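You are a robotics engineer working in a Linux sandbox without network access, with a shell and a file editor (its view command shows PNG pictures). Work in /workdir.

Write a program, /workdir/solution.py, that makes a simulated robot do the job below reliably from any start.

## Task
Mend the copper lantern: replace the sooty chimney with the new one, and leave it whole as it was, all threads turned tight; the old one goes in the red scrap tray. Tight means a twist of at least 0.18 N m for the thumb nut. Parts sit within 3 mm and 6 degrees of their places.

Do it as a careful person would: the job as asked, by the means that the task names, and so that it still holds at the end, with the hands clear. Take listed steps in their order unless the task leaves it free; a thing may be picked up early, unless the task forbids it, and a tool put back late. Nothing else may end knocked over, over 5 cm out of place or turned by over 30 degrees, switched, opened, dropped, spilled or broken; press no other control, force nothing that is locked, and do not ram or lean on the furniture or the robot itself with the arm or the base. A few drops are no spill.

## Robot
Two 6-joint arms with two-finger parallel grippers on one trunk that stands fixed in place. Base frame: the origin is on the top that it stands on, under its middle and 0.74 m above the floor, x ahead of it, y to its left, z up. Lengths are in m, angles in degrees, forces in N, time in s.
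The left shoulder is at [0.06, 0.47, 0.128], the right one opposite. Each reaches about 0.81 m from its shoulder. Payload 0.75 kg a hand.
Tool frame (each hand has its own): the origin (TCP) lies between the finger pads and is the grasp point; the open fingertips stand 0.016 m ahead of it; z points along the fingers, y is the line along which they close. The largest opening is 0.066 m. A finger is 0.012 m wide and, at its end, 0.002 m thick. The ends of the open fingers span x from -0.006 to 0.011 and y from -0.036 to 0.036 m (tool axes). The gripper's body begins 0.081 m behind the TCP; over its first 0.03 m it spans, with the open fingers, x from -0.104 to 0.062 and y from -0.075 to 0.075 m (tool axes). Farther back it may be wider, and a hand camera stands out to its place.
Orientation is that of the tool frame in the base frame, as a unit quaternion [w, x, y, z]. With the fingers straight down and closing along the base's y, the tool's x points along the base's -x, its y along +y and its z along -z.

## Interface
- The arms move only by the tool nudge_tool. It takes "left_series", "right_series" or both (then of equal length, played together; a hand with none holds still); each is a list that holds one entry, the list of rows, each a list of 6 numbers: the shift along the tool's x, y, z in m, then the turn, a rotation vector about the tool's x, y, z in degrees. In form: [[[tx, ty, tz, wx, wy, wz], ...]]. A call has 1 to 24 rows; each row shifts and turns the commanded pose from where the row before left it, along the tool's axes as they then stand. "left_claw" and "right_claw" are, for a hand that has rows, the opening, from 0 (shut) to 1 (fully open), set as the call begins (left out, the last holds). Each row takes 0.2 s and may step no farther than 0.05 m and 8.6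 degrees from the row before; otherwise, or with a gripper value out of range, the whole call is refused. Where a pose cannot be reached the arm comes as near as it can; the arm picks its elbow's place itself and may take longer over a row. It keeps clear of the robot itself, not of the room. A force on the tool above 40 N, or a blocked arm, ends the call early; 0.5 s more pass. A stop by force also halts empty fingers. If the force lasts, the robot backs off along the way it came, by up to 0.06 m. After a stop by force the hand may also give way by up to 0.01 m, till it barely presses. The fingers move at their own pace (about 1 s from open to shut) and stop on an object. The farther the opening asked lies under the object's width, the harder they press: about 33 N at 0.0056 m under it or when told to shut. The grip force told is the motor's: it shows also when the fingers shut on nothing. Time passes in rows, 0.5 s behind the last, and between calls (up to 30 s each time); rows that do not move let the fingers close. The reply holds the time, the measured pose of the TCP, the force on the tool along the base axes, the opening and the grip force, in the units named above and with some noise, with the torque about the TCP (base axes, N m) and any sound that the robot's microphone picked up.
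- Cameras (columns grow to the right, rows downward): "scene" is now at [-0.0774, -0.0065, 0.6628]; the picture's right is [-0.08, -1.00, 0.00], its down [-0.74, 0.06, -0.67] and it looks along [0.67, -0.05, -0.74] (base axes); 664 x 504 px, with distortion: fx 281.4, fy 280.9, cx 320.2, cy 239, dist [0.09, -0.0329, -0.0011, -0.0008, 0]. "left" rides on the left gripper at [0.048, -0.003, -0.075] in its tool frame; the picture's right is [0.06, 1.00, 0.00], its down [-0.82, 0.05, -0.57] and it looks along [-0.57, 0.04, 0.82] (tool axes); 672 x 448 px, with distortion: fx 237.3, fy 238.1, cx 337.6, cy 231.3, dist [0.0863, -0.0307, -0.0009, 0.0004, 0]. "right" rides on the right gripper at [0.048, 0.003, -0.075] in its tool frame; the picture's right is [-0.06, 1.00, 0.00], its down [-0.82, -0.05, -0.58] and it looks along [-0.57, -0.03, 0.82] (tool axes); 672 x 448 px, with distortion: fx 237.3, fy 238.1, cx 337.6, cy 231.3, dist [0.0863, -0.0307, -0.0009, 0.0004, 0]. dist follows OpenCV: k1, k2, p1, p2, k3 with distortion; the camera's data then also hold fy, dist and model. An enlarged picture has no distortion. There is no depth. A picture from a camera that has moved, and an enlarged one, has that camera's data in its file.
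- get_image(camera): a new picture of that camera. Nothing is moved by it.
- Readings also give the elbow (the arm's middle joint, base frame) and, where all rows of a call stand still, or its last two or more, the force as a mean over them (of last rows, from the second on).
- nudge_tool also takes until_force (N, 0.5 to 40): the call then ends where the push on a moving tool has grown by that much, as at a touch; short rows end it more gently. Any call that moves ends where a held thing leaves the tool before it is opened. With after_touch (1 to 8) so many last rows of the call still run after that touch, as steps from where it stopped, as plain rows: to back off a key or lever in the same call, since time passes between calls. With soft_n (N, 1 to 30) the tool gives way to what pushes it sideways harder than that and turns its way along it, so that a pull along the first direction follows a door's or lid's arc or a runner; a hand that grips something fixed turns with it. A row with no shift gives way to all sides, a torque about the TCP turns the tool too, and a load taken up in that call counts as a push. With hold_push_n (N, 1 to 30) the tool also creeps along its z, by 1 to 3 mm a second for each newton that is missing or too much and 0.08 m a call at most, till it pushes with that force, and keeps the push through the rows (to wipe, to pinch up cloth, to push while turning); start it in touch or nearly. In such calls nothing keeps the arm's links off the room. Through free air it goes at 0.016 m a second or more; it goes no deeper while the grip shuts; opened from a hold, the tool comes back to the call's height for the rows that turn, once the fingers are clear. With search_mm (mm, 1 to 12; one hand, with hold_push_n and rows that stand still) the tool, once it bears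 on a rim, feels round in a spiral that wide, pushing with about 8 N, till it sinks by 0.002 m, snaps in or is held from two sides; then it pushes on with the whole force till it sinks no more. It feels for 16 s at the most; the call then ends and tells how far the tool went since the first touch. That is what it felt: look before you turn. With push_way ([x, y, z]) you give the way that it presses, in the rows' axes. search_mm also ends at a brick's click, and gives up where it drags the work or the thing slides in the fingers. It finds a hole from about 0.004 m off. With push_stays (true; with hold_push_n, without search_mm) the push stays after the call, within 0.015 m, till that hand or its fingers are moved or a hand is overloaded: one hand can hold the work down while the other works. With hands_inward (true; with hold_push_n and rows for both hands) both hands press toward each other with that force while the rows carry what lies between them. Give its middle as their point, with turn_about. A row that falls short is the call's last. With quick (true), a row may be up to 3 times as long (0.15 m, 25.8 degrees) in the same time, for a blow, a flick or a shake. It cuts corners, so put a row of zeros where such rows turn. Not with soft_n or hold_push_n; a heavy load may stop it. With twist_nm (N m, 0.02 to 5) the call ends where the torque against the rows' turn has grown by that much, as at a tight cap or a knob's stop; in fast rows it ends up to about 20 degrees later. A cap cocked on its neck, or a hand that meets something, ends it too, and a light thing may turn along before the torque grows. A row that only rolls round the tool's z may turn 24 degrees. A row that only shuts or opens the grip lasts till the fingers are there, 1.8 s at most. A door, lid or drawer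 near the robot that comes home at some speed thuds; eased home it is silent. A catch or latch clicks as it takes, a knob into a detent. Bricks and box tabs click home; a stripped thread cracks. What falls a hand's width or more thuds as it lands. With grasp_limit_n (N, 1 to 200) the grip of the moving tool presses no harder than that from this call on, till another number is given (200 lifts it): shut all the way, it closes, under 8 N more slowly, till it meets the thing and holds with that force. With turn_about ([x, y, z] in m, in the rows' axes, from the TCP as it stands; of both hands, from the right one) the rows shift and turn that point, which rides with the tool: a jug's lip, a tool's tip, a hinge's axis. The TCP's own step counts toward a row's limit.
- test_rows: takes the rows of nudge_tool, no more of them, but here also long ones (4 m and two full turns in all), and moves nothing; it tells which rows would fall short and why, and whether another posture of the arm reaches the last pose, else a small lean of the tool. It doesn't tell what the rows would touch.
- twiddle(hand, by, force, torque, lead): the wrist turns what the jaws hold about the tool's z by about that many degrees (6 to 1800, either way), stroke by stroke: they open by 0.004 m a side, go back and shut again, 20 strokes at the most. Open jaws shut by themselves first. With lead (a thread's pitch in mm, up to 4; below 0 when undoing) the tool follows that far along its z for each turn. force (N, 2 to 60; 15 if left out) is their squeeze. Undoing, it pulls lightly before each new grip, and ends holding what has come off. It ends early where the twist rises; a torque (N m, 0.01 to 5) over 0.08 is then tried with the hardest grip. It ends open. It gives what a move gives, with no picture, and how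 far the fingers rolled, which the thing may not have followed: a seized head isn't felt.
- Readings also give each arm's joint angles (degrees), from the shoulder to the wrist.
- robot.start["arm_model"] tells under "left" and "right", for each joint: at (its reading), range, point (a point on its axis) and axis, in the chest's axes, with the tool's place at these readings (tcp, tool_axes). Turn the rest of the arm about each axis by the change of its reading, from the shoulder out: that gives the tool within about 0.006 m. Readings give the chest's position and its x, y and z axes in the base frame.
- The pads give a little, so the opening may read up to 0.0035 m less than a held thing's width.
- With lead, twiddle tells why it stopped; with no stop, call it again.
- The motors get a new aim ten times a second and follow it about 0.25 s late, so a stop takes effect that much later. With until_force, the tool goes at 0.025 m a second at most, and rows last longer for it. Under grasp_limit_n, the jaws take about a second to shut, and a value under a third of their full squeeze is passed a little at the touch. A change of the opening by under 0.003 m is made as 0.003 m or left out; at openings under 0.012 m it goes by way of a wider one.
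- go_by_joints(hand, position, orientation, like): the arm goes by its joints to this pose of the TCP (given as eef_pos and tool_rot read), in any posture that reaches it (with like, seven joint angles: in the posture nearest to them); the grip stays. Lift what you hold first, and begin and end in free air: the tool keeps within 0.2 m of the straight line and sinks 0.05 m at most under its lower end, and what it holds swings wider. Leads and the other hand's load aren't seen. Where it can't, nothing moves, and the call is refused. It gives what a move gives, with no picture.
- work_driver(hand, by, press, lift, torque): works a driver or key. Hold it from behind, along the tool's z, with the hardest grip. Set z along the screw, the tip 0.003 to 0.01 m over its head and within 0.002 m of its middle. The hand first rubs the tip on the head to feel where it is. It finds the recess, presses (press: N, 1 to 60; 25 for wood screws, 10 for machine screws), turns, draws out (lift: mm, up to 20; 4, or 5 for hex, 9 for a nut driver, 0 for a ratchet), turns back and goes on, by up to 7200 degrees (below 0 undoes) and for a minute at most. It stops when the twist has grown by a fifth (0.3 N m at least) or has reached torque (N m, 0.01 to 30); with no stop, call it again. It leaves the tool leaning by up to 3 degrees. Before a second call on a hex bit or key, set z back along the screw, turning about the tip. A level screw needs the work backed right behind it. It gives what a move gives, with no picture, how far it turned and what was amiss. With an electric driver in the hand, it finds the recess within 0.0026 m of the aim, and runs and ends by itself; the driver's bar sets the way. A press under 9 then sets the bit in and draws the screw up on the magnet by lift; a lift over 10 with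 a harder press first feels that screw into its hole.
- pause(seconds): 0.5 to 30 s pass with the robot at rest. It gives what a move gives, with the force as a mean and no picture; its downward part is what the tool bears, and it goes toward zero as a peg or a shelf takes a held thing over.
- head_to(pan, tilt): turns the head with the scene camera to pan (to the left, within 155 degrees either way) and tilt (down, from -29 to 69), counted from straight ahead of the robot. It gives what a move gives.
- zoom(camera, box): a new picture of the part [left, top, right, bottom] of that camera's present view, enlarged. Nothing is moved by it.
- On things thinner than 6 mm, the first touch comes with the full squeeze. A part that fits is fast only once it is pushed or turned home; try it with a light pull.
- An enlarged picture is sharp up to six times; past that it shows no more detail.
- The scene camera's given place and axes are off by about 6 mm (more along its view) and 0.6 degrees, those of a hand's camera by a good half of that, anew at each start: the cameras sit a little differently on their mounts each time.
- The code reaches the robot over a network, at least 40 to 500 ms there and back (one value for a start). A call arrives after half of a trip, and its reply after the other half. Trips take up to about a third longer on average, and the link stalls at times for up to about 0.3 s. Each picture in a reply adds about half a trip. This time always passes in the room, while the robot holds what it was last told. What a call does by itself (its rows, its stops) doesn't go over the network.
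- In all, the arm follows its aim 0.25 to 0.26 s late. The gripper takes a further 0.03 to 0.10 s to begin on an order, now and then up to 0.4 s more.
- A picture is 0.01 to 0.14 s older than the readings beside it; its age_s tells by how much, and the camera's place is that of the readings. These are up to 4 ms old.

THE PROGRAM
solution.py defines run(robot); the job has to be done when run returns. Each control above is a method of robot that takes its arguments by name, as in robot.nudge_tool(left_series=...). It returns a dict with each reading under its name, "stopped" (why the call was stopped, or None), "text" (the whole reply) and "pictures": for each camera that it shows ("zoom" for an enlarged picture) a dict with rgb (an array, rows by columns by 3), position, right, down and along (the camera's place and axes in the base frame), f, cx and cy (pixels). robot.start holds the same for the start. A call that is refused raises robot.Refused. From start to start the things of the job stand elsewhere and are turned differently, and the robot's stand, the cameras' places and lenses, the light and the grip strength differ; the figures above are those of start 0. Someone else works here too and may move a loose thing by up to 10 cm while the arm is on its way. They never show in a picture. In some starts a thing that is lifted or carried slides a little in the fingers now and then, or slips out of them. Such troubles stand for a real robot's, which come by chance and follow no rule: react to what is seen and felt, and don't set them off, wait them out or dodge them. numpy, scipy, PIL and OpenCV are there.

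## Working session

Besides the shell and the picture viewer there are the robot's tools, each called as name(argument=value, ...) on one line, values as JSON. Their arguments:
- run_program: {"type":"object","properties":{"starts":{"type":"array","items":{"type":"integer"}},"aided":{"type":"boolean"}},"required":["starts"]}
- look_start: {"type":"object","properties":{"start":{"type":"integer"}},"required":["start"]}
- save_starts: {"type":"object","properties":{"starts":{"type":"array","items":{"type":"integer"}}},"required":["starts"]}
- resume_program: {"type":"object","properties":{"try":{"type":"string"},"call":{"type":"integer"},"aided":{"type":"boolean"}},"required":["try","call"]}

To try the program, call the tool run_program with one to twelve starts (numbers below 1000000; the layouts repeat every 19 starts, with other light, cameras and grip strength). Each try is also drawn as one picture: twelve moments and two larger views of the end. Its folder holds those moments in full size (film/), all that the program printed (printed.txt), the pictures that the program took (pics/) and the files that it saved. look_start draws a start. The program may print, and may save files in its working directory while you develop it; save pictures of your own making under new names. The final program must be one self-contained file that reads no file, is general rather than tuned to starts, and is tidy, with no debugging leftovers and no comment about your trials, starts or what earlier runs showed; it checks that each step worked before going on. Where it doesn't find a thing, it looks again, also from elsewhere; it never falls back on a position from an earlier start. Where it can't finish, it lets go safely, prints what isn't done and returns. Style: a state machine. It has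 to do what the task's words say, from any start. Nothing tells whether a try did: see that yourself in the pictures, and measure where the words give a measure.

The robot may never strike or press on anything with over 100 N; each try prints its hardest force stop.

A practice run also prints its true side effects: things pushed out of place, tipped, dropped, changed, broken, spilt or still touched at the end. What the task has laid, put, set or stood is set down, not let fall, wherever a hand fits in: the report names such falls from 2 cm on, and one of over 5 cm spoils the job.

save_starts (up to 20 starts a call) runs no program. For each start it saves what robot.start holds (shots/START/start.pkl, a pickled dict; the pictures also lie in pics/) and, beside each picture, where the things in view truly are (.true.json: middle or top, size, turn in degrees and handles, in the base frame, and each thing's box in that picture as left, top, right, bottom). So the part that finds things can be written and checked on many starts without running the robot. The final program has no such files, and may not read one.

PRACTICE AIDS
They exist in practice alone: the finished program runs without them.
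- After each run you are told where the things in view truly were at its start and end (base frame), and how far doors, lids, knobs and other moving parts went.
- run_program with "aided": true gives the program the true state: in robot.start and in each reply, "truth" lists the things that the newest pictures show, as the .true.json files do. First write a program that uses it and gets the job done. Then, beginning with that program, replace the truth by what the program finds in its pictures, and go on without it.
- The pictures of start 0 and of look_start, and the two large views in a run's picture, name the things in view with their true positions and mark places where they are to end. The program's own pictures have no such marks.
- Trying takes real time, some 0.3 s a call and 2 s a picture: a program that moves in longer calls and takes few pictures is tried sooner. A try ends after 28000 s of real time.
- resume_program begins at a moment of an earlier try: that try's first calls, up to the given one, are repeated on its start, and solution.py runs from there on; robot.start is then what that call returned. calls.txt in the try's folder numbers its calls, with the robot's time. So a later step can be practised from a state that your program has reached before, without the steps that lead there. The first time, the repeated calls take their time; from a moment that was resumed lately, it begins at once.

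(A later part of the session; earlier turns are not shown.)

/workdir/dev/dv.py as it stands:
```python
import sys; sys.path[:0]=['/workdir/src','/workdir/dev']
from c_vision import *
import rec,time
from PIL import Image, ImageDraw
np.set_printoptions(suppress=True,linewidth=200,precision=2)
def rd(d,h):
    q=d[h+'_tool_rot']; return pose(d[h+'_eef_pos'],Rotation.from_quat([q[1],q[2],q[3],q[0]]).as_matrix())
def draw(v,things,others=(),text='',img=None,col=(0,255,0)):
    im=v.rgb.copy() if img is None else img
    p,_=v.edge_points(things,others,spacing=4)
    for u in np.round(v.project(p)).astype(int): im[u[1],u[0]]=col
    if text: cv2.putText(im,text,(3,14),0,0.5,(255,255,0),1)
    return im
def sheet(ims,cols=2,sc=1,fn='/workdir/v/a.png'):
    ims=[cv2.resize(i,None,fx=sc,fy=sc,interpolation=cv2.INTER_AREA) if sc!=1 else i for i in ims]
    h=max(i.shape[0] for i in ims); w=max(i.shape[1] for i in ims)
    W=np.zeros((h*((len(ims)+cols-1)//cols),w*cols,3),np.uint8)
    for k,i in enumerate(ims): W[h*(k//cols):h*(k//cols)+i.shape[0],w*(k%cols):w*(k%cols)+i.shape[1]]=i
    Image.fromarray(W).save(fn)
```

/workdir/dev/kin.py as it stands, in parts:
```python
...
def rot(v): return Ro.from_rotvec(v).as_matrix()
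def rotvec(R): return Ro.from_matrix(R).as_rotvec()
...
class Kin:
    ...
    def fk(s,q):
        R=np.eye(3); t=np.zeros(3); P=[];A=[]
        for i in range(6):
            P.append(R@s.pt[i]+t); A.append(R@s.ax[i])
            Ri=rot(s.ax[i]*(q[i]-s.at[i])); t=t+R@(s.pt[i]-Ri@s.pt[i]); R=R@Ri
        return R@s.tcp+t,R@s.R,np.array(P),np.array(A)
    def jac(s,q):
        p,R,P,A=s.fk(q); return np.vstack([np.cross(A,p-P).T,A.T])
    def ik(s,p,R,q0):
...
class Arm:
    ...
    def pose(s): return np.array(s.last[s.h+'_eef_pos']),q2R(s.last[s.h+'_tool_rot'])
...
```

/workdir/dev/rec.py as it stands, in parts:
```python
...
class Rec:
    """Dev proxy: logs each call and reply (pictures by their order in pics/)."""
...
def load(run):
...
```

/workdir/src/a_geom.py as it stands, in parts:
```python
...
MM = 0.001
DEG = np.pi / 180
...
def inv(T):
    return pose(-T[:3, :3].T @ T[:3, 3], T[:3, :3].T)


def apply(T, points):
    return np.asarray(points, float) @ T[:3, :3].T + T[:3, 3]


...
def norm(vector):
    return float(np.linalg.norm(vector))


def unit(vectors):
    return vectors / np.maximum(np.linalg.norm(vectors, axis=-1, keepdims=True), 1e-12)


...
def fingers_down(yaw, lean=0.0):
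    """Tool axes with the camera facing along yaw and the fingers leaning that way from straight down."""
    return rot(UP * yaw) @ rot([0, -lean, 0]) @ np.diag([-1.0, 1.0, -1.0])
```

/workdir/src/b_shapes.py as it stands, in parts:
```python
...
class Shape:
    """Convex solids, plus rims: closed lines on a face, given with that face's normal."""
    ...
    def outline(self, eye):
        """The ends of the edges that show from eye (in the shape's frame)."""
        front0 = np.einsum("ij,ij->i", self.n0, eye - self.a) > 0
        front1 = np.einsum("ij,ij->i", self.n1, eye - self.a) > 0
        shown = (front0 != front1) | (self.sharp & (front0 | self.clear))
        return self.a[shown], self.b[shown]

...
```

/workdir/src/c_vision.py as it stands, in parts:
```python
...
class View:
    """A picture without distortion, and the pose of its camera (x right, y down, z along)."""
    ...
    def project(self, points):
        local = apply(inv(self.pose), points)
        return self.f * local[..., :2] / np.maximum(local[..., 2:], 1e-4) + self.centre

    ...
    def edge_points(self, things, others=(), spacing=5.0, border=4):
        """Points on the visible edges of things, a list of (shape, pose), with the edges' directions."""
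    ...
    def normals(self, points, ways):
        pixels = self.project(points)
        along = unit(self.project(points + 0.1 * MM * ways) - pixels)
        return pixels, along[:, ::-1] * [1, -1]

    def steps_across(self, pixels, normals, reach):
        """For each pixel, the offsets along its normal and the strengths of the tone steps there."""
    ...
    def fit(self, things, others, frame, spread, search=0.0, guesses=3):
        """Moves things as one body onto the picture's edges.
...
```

View /workdir/v/a.png

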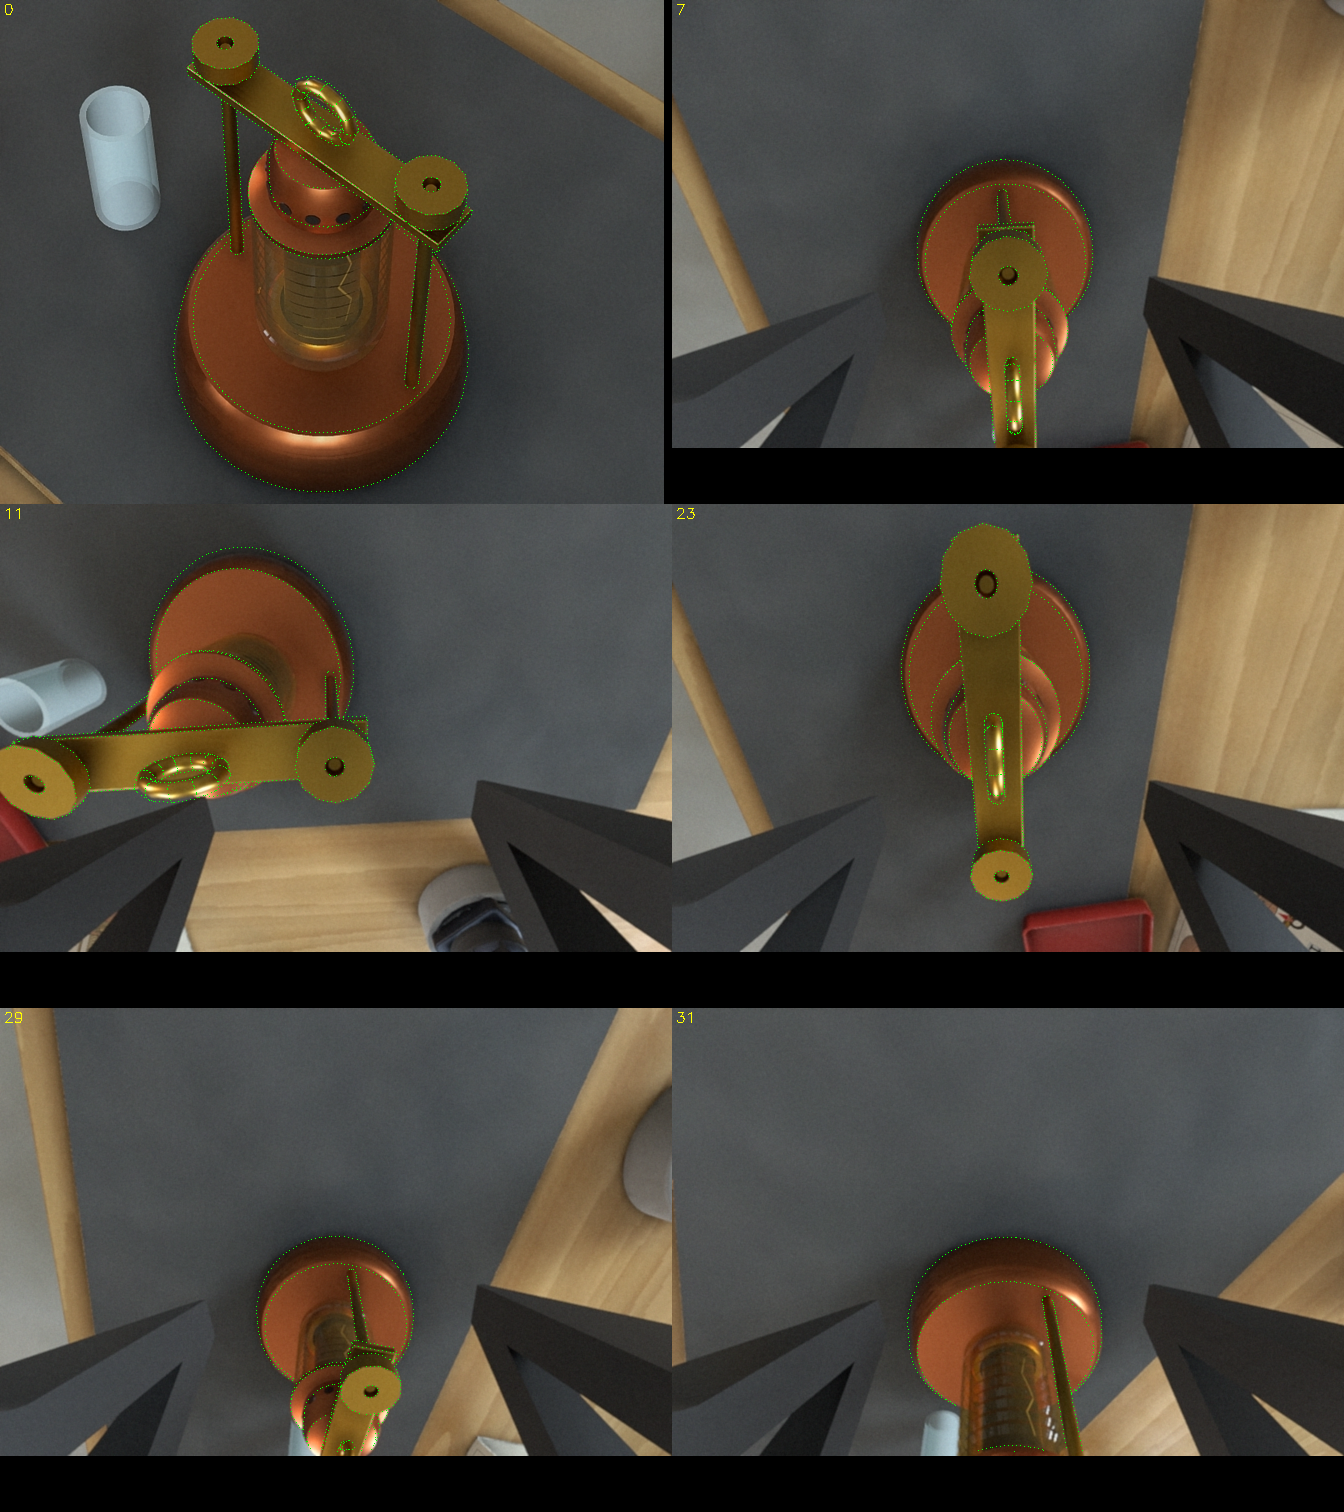

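```bash
cd /workdir; cat > t.py <<'E'
import sys; sys.path.insert(0,'dev')
from dv import *
from kin import Kin,J
import pickle
L,P=rec.load('runs/005_start0')
K=Kin(L[0][2],'right'); C=rd(L[0][2],'right'); q=K.at
for n,kw,d in L:
    if n=='nudge_tool':
        for r in kw['right_series'][0]: C=C@pose(r[:3],rot(np.radians(r[3:])))
        qm=np.radians(d['right_joint angles'])[J]
        q,e=K.ik(C[:3,3],C[:3,:3],qm); H=rd(d,'right')
        tau=K.jac(qm).T@np.r_[d['right_contact_force'],d['right_wrist_torque']]
        p,R,_,_=K.fk(qm)
        if 12<d['time']<77: print(d['time'],((qm-q)/DEG).round(1),tau,((H[:3,3]-C[:3,3])/MM).round(1),((p-H[:3,3])/MM).round(1),(rotvec(R@H[:3,:3].T)/DEG).round(1))
E
python3 t.py | tr -s ' '
```

```text
13.1 [-0.1 0.4 0.8 -0.7 0.1 0.2] [-0.05 1.04 2.58 -0.01 1.74 0.08] [ 1.5 -2.5 -6.8] [ 0.4 -0.3 -0. ] [-0.1 -0. -0. ]
15.7 [ 0. 0.7 0.2 -1. 0.2 0.5] [-0.37 -0.01 0.42 -0.17 0.44 0.09] [ 2.8 -1.1 -6.3] [ 0.1 -0.1 0.2] [-0.1 -0.1 0. ]
18.1 [ 0. 0.7 0.1 -1.1 0.2 0.5] [-0.14 0.42 1.03 0.02 0.58 0.06] [ 3. -1.2 -6.1] [0.2 0.1 0.5] [0. 0. 0.]
21.1 [ 0. 0.7 0.1 -1. 0.1 0.3] [-0.17 -0.14 -0.05 -0.04 0.02 0.07] [ 3.1 -0. -6.1] [ 0. -0.5 0.5] [ 0. 0.1 -0. ]
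25.1 [ 0.1 0.8 0.1 -1. 0.3 -0.2] [-0.16 0.33 0.86 -0.04 0.51 -0.05] [ 2.4 -0.9 -6.3] [-0.2 0.1 -0. ] [-0.1 0. 0. ]
28.7 [ 0.1 0.8 0.1 -0.8 0.1 -0.1] [ 0.08 -0.5 -0.32 -0.02 0.06 -0.06] [ 1.9 -0.3 -6.2] [ 0.1 0.3 -0.1] [-0.1 0. -0. ]
31.1 [ 0.1 0.8 0.1 -0.8 0.2 -0.4] [-0.03 -0.27 -0.15 -0.12 0.08 -0.11] [ 1.8 -0.3 -6.2] [ 0.1 0.2 -0.1] [-0. 0. -0.]
32.7 [ 0.6 0.5 0.3 -0.8 0.2 0.2] [0.19 1.36 2.49 0.04 2.08 0.09] [-1.6 0.9 -5.5] [-0.4 -0.1 0.1] [-0. 0. -0.]
36.3 [ 0.5 1.1 -0.8 -0.9 0.4 0.4] [0.16 0.3 0.64 0.07 0.55 0.07] [-0.1 2.3 -5.6] [0.3 0.2 0.3] [ 0.1 -0. 0. ]
40.1 [ 0.5 1.2 -0.7 -1. 0.3 0.3] [ 0.15 -0.64 -0.85 0.02 -0.63 0.08] [ 0.2 2.7 -7. ] [0.3 0.1 0.4] [ 0.1 -0. -0. ]
43.4 [ 0. 1.6 -0.2 -0.7 0.2 -0.2] [-0.47 -0.05 -2.26 -0.24 -1.83 -0.05] [ 4.1 1.9 -12. ] [-0.4 0. -0.4] [-0.2 0.1 0. ]
45.4 [ 0.4 1.3 -0.4 -0.9 0. 0.2] [-0.3 -0.39 -2.25 -0.2 -1.54 0.02] [ 2.5 3.1 -6.9] [-0.1 0.2 0.6] [ 0.1 -0.1 0. ]
47.2 [ 0.6 1.2 -0.5 -1. 0.4 1. ] [ 0.3 -0.09 -1.89 0.21 -1.15 0.06] [ 0.5 2.1 -5.6] [ 0.1 -0. 0.5] [ 0.1 -0.1 -0. ]
49.1 [ 0.4 0.2 -0.8 -1.5 0.5 1.2] [ 0.23 -0.94 -0.87 0.25 -0.07 0.07] [1.5 0.4 1.3] [0.2 0.3 0.1] [-0.1 -0. 0.1]
51.5 [-0.1 0.6 0.7 -0.8 0.1 -0. ] [-0.37 0.63 1.52 -0.19 0.6 -0.07] [ 1. -3.6 -6.8] [ 0.1 -0.1 -0.2] [-0.1 0.1 -0. ]
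53.3 [ 0.4 0.6 -0.1 -0.8 0.5 0.4] [-0.15 0.64 2.11 0.01 1.5 0.1 ] [-1.3 0.2 -4. ] [ 0.1 -0. -0.1] [ 0. 0. -0.]
54.0 [ 0.2 0.4 -0.3 -0.9 0.4 0.2] [0.18 0.59 0.87 0.04 0.49 0.01] [ 0.8 -0.5 -1.6] [-0.1 -0.2 0.2] [-0. 0. 0.]
55.0 [ 0. 0.5 -0.6 -0.9 0.5 -0. ] [ 0.03 -0.1 0.6 -0.05 0.56 -0.01] [ 2.4 -1.5 -1. ] [-0. 0.1 0.3] [0. 0. 0.]
55.8 [-0.2 0.6 -0.8 -0.9 0.5 -0.2] [ 0.33 -0.28 0.3 0.04 0.39 -0.11] [ 4. -2.3 -0.7] [0.1 0.2 0.2] [ 0. -0. 0.]
56.6 [-0.3 0.5 -0.9 -0.9 0.4 -0.2] [ 0.04 -1.13 -0.89 -0.05 -0.19 -0.07] [ 5. -2.2 1. ] [ 0.1 -0.1 -0.2] [-0. 0.1 -0.1]
57.4 [-0.2 0.4 -0.5 -0.9 0.3 -0.1] [-0.2 -0.46 0.24 -0.11 0.41 -0.1 ] [ 3.4 -2.2 -0.7] [ 0.4 -0.2 0.2] [-0. -0. -0.]
58.3 [-0.3 0.4 -0.6 -0.7 0.2 -0.2] [-0.4 -1.12 -1.05 -0.2 -0.25 -0.07] [ 4.5 -2.5 -0.5] [-0.1 0.5 0.5] [ 0.1 -0.1 -0. ]
59.1 [-0.3 0.6 -0.7 -0.8 0.6 -0. ] [-0.15 0.24 1.13 -0.04 0.83 -0.06] [ 3.7 -2.6 -1.3] [ 0.3 -0.2 0.3] [-0.1 0. -0. ]
59.9 [-0.3 0.5 -0.9 -0.8 0.5 -0. ] [-0.18 -0.83 -0.38 -0.16 0.08 -0.08] [ 4.7 -2.3 0. ] [-0. 0.2 0.7] [ 0.1 -0. -0. ]
60.6 [-0.3 0.4 -0.7 -0.8 0.2 -0. ] [ 0.19 -0.8 -0.85 -0.01 -0.26 -0.06] [ 5.1 -2.1 0.8] [-0.2 0.3 -0.3] [-0. 0. 0.]
61.4 [-0.2 0.5 -0.9 -0.9 0.2 -0.1] [-0.26 -0.9 -0.45 -0.15 0.07 -0.06] [ 4.6 -0.7 0.6] [ 0.5 -0.2 0. ] [-0.1 -0. -0. ]
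62.2 [ 0. 0.8 -0.7 -0.6 0.7 0.1] [ 0.05 0.34 1.42 0.03 1.01 -0.06] [ 1.4 -0.4 -2.3] [ 0.2 -0.3 -0.2] [-0. 0.1 -0.1]
63.0 [ 0.3 1. -0.5 -0.6 0.6 0.3] [0.09 0.31 0.52 0.04 0.34 0.09] [-0.1 0.8 -5.3] [-0.1 0. 0. ] [0. 0.1 0.1]
63.7 [ 0.4 1.2 -0.4 -0.6 0.6 0.5] [0.23 0.85 1.21 0.15 0.59 0.07] [-1.4 1.4 -7.7] [ 0.5 -0.2 0.3] [-0. -0.1 -0.1]
64.5 [ 0.5 1.4 -0.2 -0.6 0.1 0.5] [ 0.12 0.27 -1.28 0.09 -1.23 0.08] [ -0.9 2.6 -10.4] [0.3 0.1 0.2] [ 0. 0. -0.1]
65.3 [ 0.4 1.6 -0.4 -0.5 0.8 0.4] [0.4 1.33 1.71 0.25 0.7 0.05] [ -1.4 1.2 -10.4] [ 0. 0.1 -0.3] [-0. -0. 0.]
66.1 [ 0.5 1.8 -0.3 -0.6 0.5 0.5] [ 0.56 0.54 -0.3 0.26 -0.52 0.06] [ -1.6 2.3 -12.9] [ 0.5 0. -0. ] [-0. -0. 0.]
66.8 [ 0.5 2. -0.3 -0.6 0.8 0.5] [0.11 1.35 1.34 0.08 0.37 0.06] [ -1.7 1.9 -14. ] [ 0.1 -0.1 -0.5] [-0.1 0. -0. ]
67.7 [ 0.5 1.8 -0.2 -0.7 0.5 0.5] [-0.11 0.94 -0.26 0.01 -0.74 0.08] [ -1. 2. -13.7] [0. 0. 0.3] [-0. 0.1 -0. ]
68.5 [ 0.3 1.9 -0.1 -0.5 0.6 0.3] [-0.09 1.67 0.87 -0.01 -0.1 0.09] [ -0.9 1.4 -15.4] [ 0.2 -0.4 0.6] [ 0. -0.1 -0. ]
69.4 [ 0.4 1.8 0.1 -0.6 0.4 0.3] [ 0.12 1.51 0.91 0.15 -0.05 0.05] [ -1.2 1.6 -15.3] [ 0.2 -0.2 0.2] [-0.1 -0.1 -0. ]
70.3 [ 0.6 1.8 -0.2 -0.8 0.6 0.4] [ 0.1 0.58 0.03 0.04 -0.26 0.11] [ -1. 2.2 -14.2] [-0.4 0.2 0.6] [0. 0. 0.]
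71.0 [ 0.6 1.9 -0.4 -0.7 0.7 0.4] [0.65 1.57 1.36 0.36 0.31 0.11] [ -1.7 3. -13.5] [ 0.4 -0.1 0.1] [-0.1 0.1 -0.1]
71.9 [ 0.4 2. -0.3 -0.5 0.7 0.2] [ 0.1 1.15 0.37 0.08 -0.28 0.09] [ -0.9 1.9 -14.7] [ 0.2 0.2 -0.1] [-0.1 0. -0.1]
72.7 [ 0.5 1.9 -0.4 -0.5 0.6 0.3] [ 0.2 0.71 -0.19 0.15 -0.52 0.11] [ -1.2 3.4 -13.9] [ 0.4 -0.3 0.4] [-0. 0. 0.]
73.5 [ 0.5 1.9 -0.4 -0.5 0.6 0.3] [ 0.35 0.5 -0.46 0.16 -0.65 0.07] [ -1.1 3.3 -13.7] [ 0.3 -0.2 0.2] [0.1 0.1 0. ]
74.2 [ 0.5 1.9 -0.4 -0.5 0.6 0.3] [ 0.37 0.73 -0.39 0.21 -0.71 0.09] [ -1. 3.3 -13.5] [ 0.2 -0.2 -0. ] [0.1 0.1 0. ]
75.0 [ 0.5 1.9 -0.4 -0.5 0.6 0.3] [ 0.02 0.55 -0.41 0.02 -0.63 0.1 ] [ -0.8 3.2 -13.3] [ 0. -0.1 -0.2] [-0.1 0.1 0. ]
75.8 [ 0.3 1.6 -0.7 -0.8 0.3 0.1] [ 0.25 0.22 -0.93 0.13 -1.04 0.02] [ 2. 2.3 -10.3] [ 0.1 -0. 0.9] [-0. -0.1 -0. ]
76.6 [ 0.1 1.4 -0.9 -0.8 0.7 -0.1] [0.17 0.6 0.75 0.06 0.28 0.01] [ 2.4 0.1 -7.5] [0.1 0.2 0.9] [ 0.1 -0.1 -0.1]
```

```bash
cd /workdir; cat > t.py <<'E'
import sys; sys.path.insert(0,'dev')
from dv import *
L,P=rec.load('runs/005_start0')
def rays(p,px):
    v=View(p); C=inv(rd(p['read'],'right'))@v.pose
    px=np.array(px,float)
    if 'dist' in p:
        n=cv2.undistortPoints(px[:,None],np.array([[p['f'],0,p['cx']],[0,p['fy'],p['cy']],[0,0,1]]),np.array(p['dist']))[:,0]
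    else: n=(px-v.centre)/v.f
    return C[:3,3]/MM,np.c_[n,np.ones(len(n))]@C[:3,:3].T
def tri(p,px,sep):
    c,r=rays(p,px)
    t=np.linalg.lstsq(np.c_[-r[0],r[1]],[0,sep,0],rcond=None)[0]
    print(c+t[0]*r[0],c+t[1]*r[1])
tri(P[1],np.array([[82,91],[355,76]])/0.66,66)
tri(P[1],np.array([[91.5,127],[349,113]])/0.66,66)
p=dict(P[2]); 
tri(p,[[168,440],[553,431]],70)
print(rays(P[1],[[0,0]])[0])
v=View(P[1]); 
from PIL import Image
a=np.array(Image.open('runs/005_start0/pics/000_right.png').convert('RGB'))
f=lambda a:(255*(a/255.)**0.55).astype(np.uint8)
sheet([f(a),f(P[3]['rgb']),f(cv2.resize(P[1]['rgb'][110:222,20:188],None,fx=4,fy=4)),f(cv2.resize(P[1]['rgb'][90:202,480:648],None,fx=4,fy=4))])
E
python3 t.py
```

```text
[  8.9  -31.06  15.25] [ 8.78 34.94 15.2 ]
[ -1.18 -31.08  15.22] [-1.14 34.92 15.24]
[ -9.02 -32.55 -58.51] [ -8.97  37.45 -58.31]
[ 47.79   2.69 -74.34]
```

View /workdir/v/a.png

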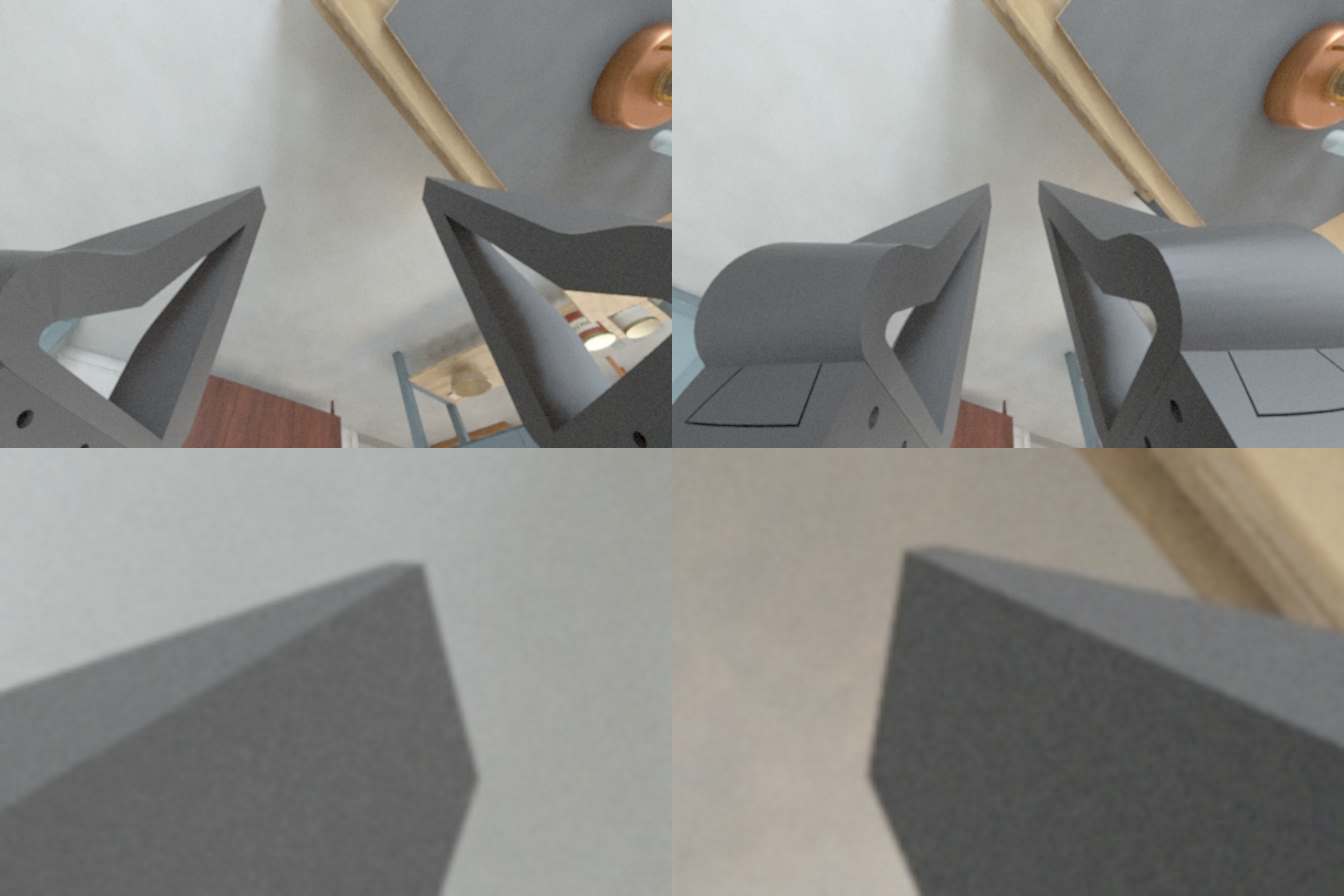

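```bash
cd /workdir; cat > dev/bundle.py <<'E'
from dv import *
from scipy.spatial import cKDTree
def seg_res(v,things,meas,nrm):
    """signed distance (along nrm) from measured pixels to nearest like-directed model edge"""
    eye=v.pose[:3,3]; A=[];B=[]
    for s,T in things:
        a,b=s.outline(apply(inv(T),eye)); A.append(v.project(apply(T,a))); B.append(v.project(apply(T,b)))
    A=np.vstack(A);B=np.vstack(B); D=B-A; l=np.linalg.norm(D,axis=1)+1e-9; U=D/l[:,None]
    rel=meas[:,None]-A[None]; t=np.clip((rel*U).sum(2),0,l); off=rel-t[...,None]*U
    d=np.linalg.norm(off,axis=2)+5*np.maximum(np.abs(nrm@U.T)-0.25,0)
    k=d.argmin(1); return (off[np.arange(len(k)),k]*nrm).sum(1)
def bundle(views,groups,build,par,sd,spread,widths=(3,2,1.5,1.2,1.2),reach=0.1,verbose=True):
    """build(par)-> function(view index)->(things,others). groups[i]: index of the shared camera correction."""
    names=list(sd); G=max(groups)+1; p0=dict(par); base=[v.pose.copy() for v in views]; X=np.zeros((G,6)); n=len(names)
    F=pose([0,0,reach])
    def setpose(i,x): views[i].pose=base[i]@F@pose(x[:3],rot(x[3:]))@inv(F)
    for w in widths:
        b0=build(par); bs=[build({**par,k:par[k]+0.03}) for k in names]
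        N=np.diag(np.r_[[sd[k]**-2. for k in names],np.tile(np.array(spread)**-2.,G)]); g=-np.diag(N)*np.r_[[par[k]-p0[k] for k in names],X.ravel()]
        sh=[]
        for i,v in enumerate(views):
            th,ot=b0(i); pts,ways=v.edge_points(th,ot)
            if len(pts)<10: continue
            px,nr=v.normals(pts,ways); off,st=v.steps_across(px,nr,int(2.5*w+1))
            lk=st*np.exp(-0.5*(off/w)**2); tot=lk.sum(1)+1e-9; aim=(lk*off).sum(1)/tot; wt=tot/(tot+0.15)/(2*w)**2
            sh.append((np.minimum(st/0.45,1)*np.exp(-0.5*(off/1.5)**2)).max(1).mean())
            Jp=np.array([-seg_res(v,b(i)[0],px,nr)/0.03 for b in bs]).T.reshape(len(px),n)
            lim=3*v.f/apply(inv(v.pose),pts)[:,2]*MM; wt=wt*(np.abs(Jp).max(1,initial=0)<lim)
            Jc=[]
            for e in np.eye(6): setpose(i,X[groups[i]]+1e-5*e); Jc.append(((v.project(pts)-px)*nr).sum(1)/1e-5)
            setpose(i,X[groups[i]])
            Jm=np.c_[Jp,np.array(Jc).T]; idx=np.r_[np.arange(n),n+6*groups[i]+np.arange(6)]
            N[np.ix_(idx,idx)]+=Jm.T@(Jm*wt[:,None]); g[idx]+=Jm.T@(wt*aim)
        d=np.linalg.solve(N,g)
        for k,x in zip(names,d): par[k]+=x
        X+=d[n:].reshape(G,6)
        for i in range(len(views)): setpose(i,X[groups[i]])
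    C=np.sqrt(np.diag(np.linalg.inv(N)))
    if verbose: print('share',round(np.mean(sh),3),' '.join(f'{k}={par[k]:.2f}({c:.2f})' for k,c in zip(names,C)))
    return X,np.array(sh)
E
cat > t.py <<'E'
import sys; sys.path.insert(0,'dev')
from bundle import *
import pickle,glob
L,P=rec.load('runs/005_start0')
V=[];W=[];G=[]
for p in P[1:6]+[P[10],P[12]]:
    v=View(p); v.pose=inv(rd(p['read'],'right'))@v.pose; V.append(v); W.append(p['read']['right_grip_width']); G.append(0)
    print(v.pose[:3,3]/MM,rotvec(v.pose)/DEG,W[-1])
for v in V: v.pose=V[0].pose.copy()
for f in sorted(glob.glob('shots/*/start.pkl')):
    d=pickle.load(open(f,'rb'))
    for h in ('left','right'):
        v=View(d['pictures'][h]); v.pose=inv(rd(d,h))@v.pose; V.append(v); W.append(d[h+'_grip_width']); G.append(G[-1]+1)
def build(p):
    pts=np.array([[x,y,16] for x in (p['xa'],p['xb']) for y in (p['y0'],p['y1'])]+[[x,y,-35] for x in (p['xc'],p['xd']) for y in (p['y2'],p['y3'])])
    bul=np.array([[22,0,-18],[22,14,-18],[33,-1,-52],[33,24,-52],[33,0,-70],[33,30,-70],[-4,2,-70],[-4,30,-70],[0,1,-20],[0,12,-20]],float)
    S=[Shape([pts*[1,k,1]],crease=120) for k in (1,-1)]; B=[Shape([bul*[1,k,1]]) for k in (1,-1)]
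    return lambda i:([(s,pose([0,k*W[i]/2,0])) for s,k in zip(S,(1,-1))],[(s,pose([0,k*W[i]/2,0])) for s,k in zip(B,(1,-1))])
par=dict(xa=-2.3,xb=7.7,y0=0,y1=1.2,xc=-7.5,xd=24,y2=1.5,y3=18)
base=[v.pose.copy() for v in V]
X,s=bundle(V[:7],G[:7],build,par,{k:3 for k in par if k!='xa'},[3*MM]*3+[0.35*DEG]*3,widths=(12,8,5,3,2,1.5,1.2))
b=build(par); D=[]
for i in range(len(V)):
    v=V[i]; v.pose=base[i]; M,s=v.fit(*b(i),pose([0,0,0.01]),[3*MM]*3+[0.35*DEG]*3,search=0.008); v.pose=inv(M)@v.pose
    D.append(np.r_[(apply(M,[0,0,.01])-[0,0,.01])/MM,rotvec(M)/DEG,s]); print(i,D[-1],base[i][:3,3]/MM)
D=np.array(D)[7:]; print(D.mean(0),D.std(0))
sheet([draw(V[i],*b(i)) for i in (1,2,8,11)],sc=1)
E
python3 t.py | tr -s ' '
```

```text
[ 47.79 2.69 -74.34] [-26.95 -28.64 90.24] 0.066
[ 47.79 2.69 -74.34] [-26.95 -28.65 90.23] 0.0401
[ 47.89 2.69 -74.44] [-26.95 -28.65 90.23] 0.0201
[ 47.89 2.69 -74.44] [-26.96 -28.66 90.23] 0.0
[ 47.89 2.69 -74.44] [-26.96 -28.66 90.23] 0.0
[ 48.11 2.81 -74.36] [-26.85 -28.45 90.21] 0.0656
[ 47.73 3.12 -74.34] [-26.91 -28.5 90.22] 0.0656
share 0.695 xb=8.98(0.31) y0=0.72(0.11) y1=-0.09(0.44) xc=-11.52(0.77) xd=21.78(0.81) y2=2.57(0.39) y3=17.24(2.33)
0 [ 0.06 2. -0.94 0.11 0.34 0.04 0.68] [ 47.79 2.69 -74.34]
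1 [ 0.63 1.87 -2.2 0.2 0.08 -0. 0.94] [ 47.79 2.69 -74.34]
2 [ 0.88 1.67 -2.62 -0.44 -0.11 0.09 0.92] [ 47.79 2.69 -74.34]
3 [0. 0. 0. 0. 0. 0. 0.] [ 47.79 2.69 -74.34]
4 [-0.56 2.15 -0.02 -0.02 0.06 0. 0.64] [ 47.79 2.69 -74.34]
5 [ 0.06 1.75 -1.06 -0.07 0.39 -0.01 0.73] [ 47.79 2.69 -74.34]
6 [-0.03 1.71 -0.92 0.03 0.26 -0.16 0.73] [ 47.79 2.69 -74.34]
7 [ 1.15 -0.79 -0.1 -0.07 0.3 0.09 0.69] [ 48.38 -2.54 -74.57]
8 [ 0.09 1.86 -1.14 0.03 0.22 -0. 0.7 ] [ 47.79 2.69 -74.34]
9 [-4.68 0.32 -0.6 0.19 0.19 -0.02 0.66] [ 47.88 -3.68 -75.01]
10 [-0.04 2.13 4.7 0.03 0.27 -0.24 0.75] [ 47.78 2.89 -74.59]
11 [ 1.43 -2.76 2.38 -0.01 0.18 0.15 0.84] [ 48.27 -3.13 -74.44]
12 [-2.03 0.28 1.9 0.03 0.27 -0.18 0.73] [ 47.73 2.93 -74.56]
13 [-1.37 0.97 0.28 -0.02 0.32 0.55 0.64] [ 47.24 -2.33 -74.88]
14 [ 0.81 -0.35 1.52 -0.11 0.23 -0.23 0.69] [ 48.23 2.74 -74.54]
15 [ 0.18 -0.51 2.29 0.09 0.35 0.2 0.69] [ 47.66 -3.83 -74.6 ]
16 [-0.11 0.25 0.59 -0. 0.27 -0.12 0.7 ] [ 47.86 2.86 -74.76]
17 [-1.46 -3.24 3.2 -0.1 0.34 0.02 0.72] [ 48.24 -2.19 -74.68]
18 [-2.42 0.37 3.8 0.02 0.24 0.1 0.78] [ 48.25 2.54 -74.65]
19 [ 4.76 0.49 -5.1 0.32 0.05 -0.07 0.66] [ 47.68 -3.64 -74.9 ]
20 [-1.68 -0.27 2.52 -0.21 0.29 0.07 0.71] [ 47.69 2.94 -74.45]
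21 [ 3.85 -3.07 0.71 -0.2 0.2 0.18 0.7 ] [ 47.51 -3.09 -74.1 ]
22 [ 0.68 -1.53 -1.08 -0.09 0.24 -0.08 0.71] [ 48.06 3.26 -74.55]
23 [-1.37 0.02 -2.14 0.14 0.25 -0.62 0.73] [ 47.86 -1.66 -74.75]
24 [-2.44 -4.03 1.6 -0.26 0.3 -0.3 0.74] [ 48.48 2.94 -74.57]
25 [-1.23 -1.07 -3.08 0.07 0.19 0.13 0.64] [ 47.43 -3.53 -74.7 ]
26 [-0.1 4.18 1.46 0.43 0.28 -0.11 0.81] [ 47.93 3.03 -74.34]
27 [-0.14 -5. 2.85 -0.23 0.24 0.02 0.82] [ 47.63 -3.68 -74.85]
28 [-1.49 2.28 -2.42 0.06 0.17 0.04 0.72] [ 47.76 2.66 -74.46]
29 [ 0.81 -1.12 -3.2 -0.02 -0.09 -0.02 0.68] [ 47.64 -2.03 -75.07]
30 [-3.87 -1.74 1.87 -0.27 0.27 0.03 0.74] [ 47.73 2.74 -74.59]
31 [-0.59 -0.95 1. 0.08 0.35 0.15 0.73] [ 47.83 -3.3 -74.5 ]
32 [-0.86 -3.1 -3.45 -0.19 0.4 -0.13 0.74] [ 47.97 2.68 -74.59]
[-0.47 -0.63 0.4 -0.01 0.24 -0.02 0.72] [1.99 2.06 2.44 0.17 0.1 0.21 0.05]
```

View /workdir/v/a.png

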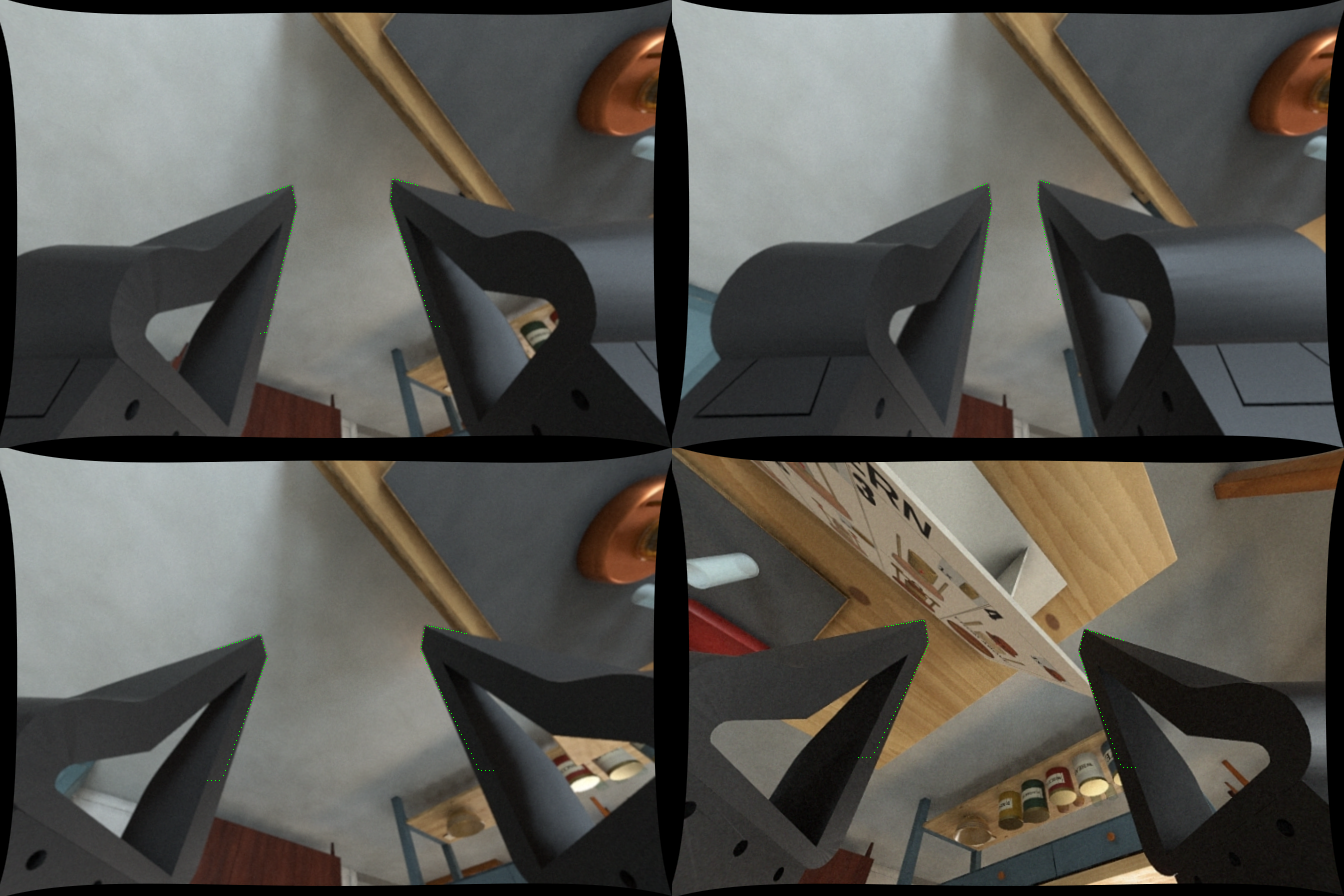

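```bash
cd /workdir; cat > src/d_arm.py <<'E'
from c_vision import *
# ----------------------------------------------------------------------------
# The arms
# ----------------------------------------------------------------------------

JOINTS = [0, 1, 3, 4, 5, 6]
WIDEST = 66 * MM
LEAST_ELBOW = 22 * DEG


class Trouble(Exception):
    """A step did not work out."""


class Chain:
    """The kinematics of one arm."""

    def __init__(self, start, name):
        model, chest = start["arm_model"][name], np.array(start["chest position"])
        self.rest = np.radians(model["at"])[JOINTS]
        self.limits = np.radians(model["range"])[JOINTS]
        self.points = np.array(model["point"])[JOINTS] + chest
        self.axes = unit(np.array(model["axis"])[JOINTS])
        self.tool = pose(model["tcp"] + chest, Rotation.from_matrix(np.array(model["tool_axes"]).T).as_matrix())

    def forward(self, joints):
        """The tool's pose and Jacobian."""
        T, points, axes = np.eye(4), [], []
        for point, axis, angle in zip(self.points, self.axes, joints - self.rest):
            points.append(apply(T, point))
            axes.append(T[:3, :3] @ axis)
            turn = rot(axis * angle)
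            T = T @ pose(point - turn @ point, turn)
        T = T @ self.tool
        return T, np.vstack([np.cross(axes, T[:3, 3] - np.array(points)).T, np.array(axes).T])

    def inverse(self, target, joints):
        """The joints near the given ones that reach the target with room to spare, or None."""
        weights = np.array([1, 1, 1, 0.2, 0.2, 0.2])
        low, high = self.limits[:, 0] + 3 * DEG, self.limits[:, 1] - 3 * DEG
        low[2] = LEAST_ELBOW
        for _ in range(40):
            T, jacobian = self.forward(joints)
            miss = weights * gap(T, target)
            if norm(miss) < 1e-5:
                return joints
            jacobian = weights[:, None] * jacobian
            step = np.linalg.solve(jacobian.T @ jacobian + 1e-5 * np.eye(6), jacobian.T @ miss)
            joints = np.clip(joints + step * min(1, 0.4 / np.abs(step).max()), low, high)
        return None


class Arm:
    def __init__(self, robot, name):
        self.robot, self.name = robot, name
        self.chain = Chain(robot.start, name)
        self.take(robot.start)
        self.aim = self.joints.copy()
        self.sag = np.radians([0, 0.9, -0.3, 0, 0.2, 0])
        self.play = np.radians([0.3, 0.5, 0.25, 0.1, 0.1, 0.25])
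        self.offset, self.skew = np.zeros(3), np.eye(3)

    def take(self, reply):
        self.reply = reply
        w, x, y, z = reply[self.name + "_tool_rot"]
        place = np.array(reply[self.name + "_eef_pos"])
        joints = np.radians(reply[self.name + "_joint angles"])[JOINTS]
        T, jacobian = self.chain.forward(joints)
        rate = jacobian[:3]
        self.joints = joints + rate.T @ np.linalg.solve(rate @ rate.T + 0.005 * np.eye(3), place - T[:3, 3])
        self.read = self.chain.forward(self.joints)[0]
        self.width = reply[self.name + "_grip_width"]
        self.force = np.array(reply[self.name + "_contact_force"])

    @property
    def tool(self):
        return pose(self.read[:3, 3] + self.offset, self.skew @ self.read[:3, :3])

    def as_read(self, tool):
        return pose(tool[:3, 3] - self.offset, self.skew.T @ tool[:3, :3])

    def correct(self, motion):
        tool = motion @ self.tool
        self.offset, self.skew = tool[:3, 3] - self.read[:3, 3], tool[:3, :3] @ self.read[:3, :3].T

    def send(self, aims, opening=None, **options):
        poses = [self.chain.forward(joints)[0] for joints in [self.aim] + list(aims)]
        steps = [inv(a) @ b for a, b in zip(poses, poses[1:])]
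        rows = [[float(x) for x in np.r_[step[:3, 3], rotvec(step) / DEG]] for step in steps]
        if opening is not None:
            options[self.name + "_claw"] = float(np.clip(opening / WIDEST, 0, 1))
        for first in range(0, len(rows), 24):
            self.take(self.robot.nudge_tool(**{self.name + "_series": [rows[first:first + 24]]}, **options))
        self.aim = aims[-1]

    def learn(self, before):
        moved, lag = self.joints - before, self.joints - self.aim
        for j in range(6):
            way = np.sign(moved[j]) if abs(moved[j]) > 0.12 * DEG else np.sign(self.sag[j] - lag[j])
            extra = way * (self.sag[j] - lag[j]) - self.play[j]
            if abs(moved[j]) > 0.12 * DEG or extra > 0:
                share = 0.0 if abs(moved).max() > 5 * DEG else 0.35
                self.sag[j] -= 0.7 * (1 - share) * way * extra
                self.play[j] = np.clip(self.play[j] + 0.7 * share * extra, 0, 2 * DEG)

    def glide(self, target, speed=0.03):
        start, end = self.read, self.as_read(target)
        way = gap(start, end)
        count = int(np.ceil(max(norm(way[:3]) / speed, norm(way[3:]) / (7 * DEG), 1)))
        parts = list(np.arange(1, count) / count) + [1 - 0.4 / count, 1 - 0.1 / count, 1]
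        joints, aims = self.joints, []
        for part in parts:
            ahead = self.chain.inverse(pose(start[:3, 3] + part * way[:3], rot(part * way[3:]) @ start[:3, :3]), joints)
            last = aims[-1] if aims else self.aim
            aims.append(np.where(np.abs(ahead - joints) > 1e-6, ahead - self.sag + np.sign(ahead - joints) * self.play, last))
            joints = ahead
        before = self.joints
        self.send(aims)
        self.learn(before)

    def settle(self, target, within=0.5 * MM, tries=8, verbose=False):
        end = self.as_read(target)
        for k in range(tries + 1):
            miss = gap(self.read, end)
            if verbose: print('   ', k, (miss[:3] / MM).round(1), (miss[3:] / DEG).round(1), end='')
            if (norm(miss[:3]) < within and norm(miss[3:]) < 0.8 * DEG) or k == tries:
                if verbose: print()
                return k
            weights = np.array([1 / (0.2 * MM)] * 3 + [1 / (0.5 * DEG)] * 3)
            jacobian = weights[:, None] * self.chain.forward(self.joints)[1]
            free = np.ones(6, bool)
            for _ in range(2):
                step = np.zeros(6)
                part = jacobian[:, free]
                step[free] = np.linalg.solve(part.T @ part + np.eye(free.sum()) / (1.0 * DEG) ** 2, part.T @ (weights * miss))
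                free &= np.abs(step) > 0.03 * DEG
            aim = np.where(step != 0, self.joints + step - self.sag + np.sign(step) * self.play, self.aim)
            before = self.joints
            self.send([self.aim + part * (aim - self.aim) for part in (0.7, 1.0)])
            if verbose: print(' want', (step / DEG).round(2), 'got', ((self.joints - before) / DEG).round(2))
            self.learn(before)
E
cat >> src/a_geom.py <<'E'


def gap(start, end):
    """The shift and the turn, in the base's axes, that lead from one pose to another."""
    return np.r_[end[:3, 3] - start[:3, 3], rotvec(end[:3, :3] @ start[:3, :3].T)]
E
cat > solution.py <<'E'
import sys; sys.path[:0]=['/workdir/src','/workdir/dev']
from d_arm import *
from rec import Rec
np.set_printoptions(suppress=True,linewidth=200,precision=2)
def run(robot):
    robot=Rec(robot)
    L=Arm(robot,'left'); A=Arm(robot,'right')
    for w in (66,50,35,20,8,66):
        A.send([A.aim]*4,opening=w*MM); robot.zoom(camera='right',box=[210,140,480,320])
    robot.zoom(camera='left',box=[190,140,460,320])
    rng=np.random.default_rng(0)
    A.glide(pose([0.35,-0.3,0.25],fingers_down(40*DEG)))
    for c in ([0.40,-0.14,0.20],[0.50,-0.18,0.19]):
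      for i in range(5):
        T=pose(c+rng.normal(0,0.003,3),fingers_down(60*DEG,3*DEG))
        A.glide(T); A.settle(T,verbose=True); print('sag',A.sag/DEG,'play',A.play/DEG)
    print('\n'*1500)
E
```

```text
(no output)
```

run_program(starts=[0], aided=true)

```text
start 0: the program ran to its end; ended at 72 s after 70 calls; force stops 0; side effects: none; picture: runs/006_start0/film.png
truly, at the start (base frame, m): new chimney middle [0.379, 0.052, 0.046], turned -1.0 degrees; ribbed amber globe middle [0.29, -0.035, 0.093], turned 45.0 degrees; copper cowl middle [0.29, -0.035, 0.152], turned 45.0 degrees; brass yoke middle [0.29, -0.035, 0.189], turned 45.0 degrees; thumb nut middle [0.255, -0.071, 0.184], turned 45.0 degrees; thumb nut middle [0.325, 0.0, 0.184], turned 45.0 degrees; sooty chimney middle [0.29, -0.035, 0.084], turned 45.0 degrees; scrap top [0.417, 0.212, 0.014], turned 143.0 degrees; lantern foot middle [0.29, -0.035, 0.1], turned 45.0 degrees; red scrap tray middle [0.417, 0.212, 0.023], turned 143.0 degrees; grey work board middle [0.318, -0.064, 0.005], turned 45.0 degrees; lantern leaflet middle [0.328, 0.397, 0.133], turned 43.0 degrees
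truly, at the end (base frame, m): new chimney middle [0.379, 0.052, 0.046], turned -1.0 degrees; ribbed amber globe middle [0.29, -0.035, 0.093], turned 45.0 degrees; copper cowl middle [0.29, -0.035, 0.152], turned 45.0 degrees; brass yoke middle [0.29, -0.035, 0.189], turned 45.0 degrees; thumb nut middle [0.255, -0.071, 0.184], turned 45.0 degrees; thumb nut middle [0.325, 0.0, 0.184], turned 45.0 degrees; sooty chimney middle [0.29, -0.035, 0.084], turned 45.0 degrees; scrap top [0.417, 0.212, 0.014], turned 143.0 degrees; grey work board middle [0.318, -0.064, 0.005], turned 45.0 degrees; lantern foot middle [0.29, -0.035, 0.1], turned 45.0 degrees; red scrap tray middle [0.417, 0.212, 0.023], turned 143.0 degrees; lantern leaflet middle [0.328, 0.397, 0.133], turned 43.0 degrees
.41 -0.  ]
    1 [ 0.2  0.6 -1.9] [ 0.1  0.1 -0. ] want [ 0.    0.17  0.07  0.12 -0.15  0.05] got [ 0.02  0.    0.02  0.01 -0.08 -0.  ]
    2 [ 0.1  0.3 -1.8] [ 0.1  0.2 -0.1] want [ 0.    0.15  0.08  0.06 -0.09  0.06] got [ 0.07  0.25 -0.02  0.09  0.15  0.2 ]
    3 [ 0.8 -0.4  0.3] [ 0.2 -0.2  0. ] want [-0.08 -0.04  0.    0.   -0.15 -0.11] got [-0.13 -0.03  0.07  0.09 -0.01 -0.1 ]
    4 [0.5 0.4 0.5] [ 0.1 -0.3  0.1] want [ 0.    0.   -0.08  0.02 -0.13 -0.05] got [-0.02 -0.01 -0.05  0.29 -0.25  0.  ]
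    5 [ 0.1 -0.8  0.1] [-0.3 -0.2  0. ] want [ 0.   -0.06  0.09 -0.21  0.   -0.06] got [-0.04 -0.02  0.02 -0.38 -0.06 -0.  ]
    6 [-0.9  0.5  0.1] [0.  0.1 0.1] want [ 0.08 -0.05  0.07  0.04  0.05 -0.04] got [ 0.02 -0.08  0.28  0.21 -0.13 -0.3 ]
    7 [-0.1 -0.1  0.8] [-0.1 -0.1 -0.2] want [ 0.04 -0.05 -0.06 -0.12  0.06  0.19] got [ 0.09 -0.05  0.05 -0.04 -0.02  0.1 ]
    8 [ 0.4 -0.6  0.6] [-0.1 -0.1 -0.2]
sag [-0.07  1.14 -0.56 -0.46  0.42 -0.12] play [0.4  0.55 0.17 0.02 0.02 0.22]
```

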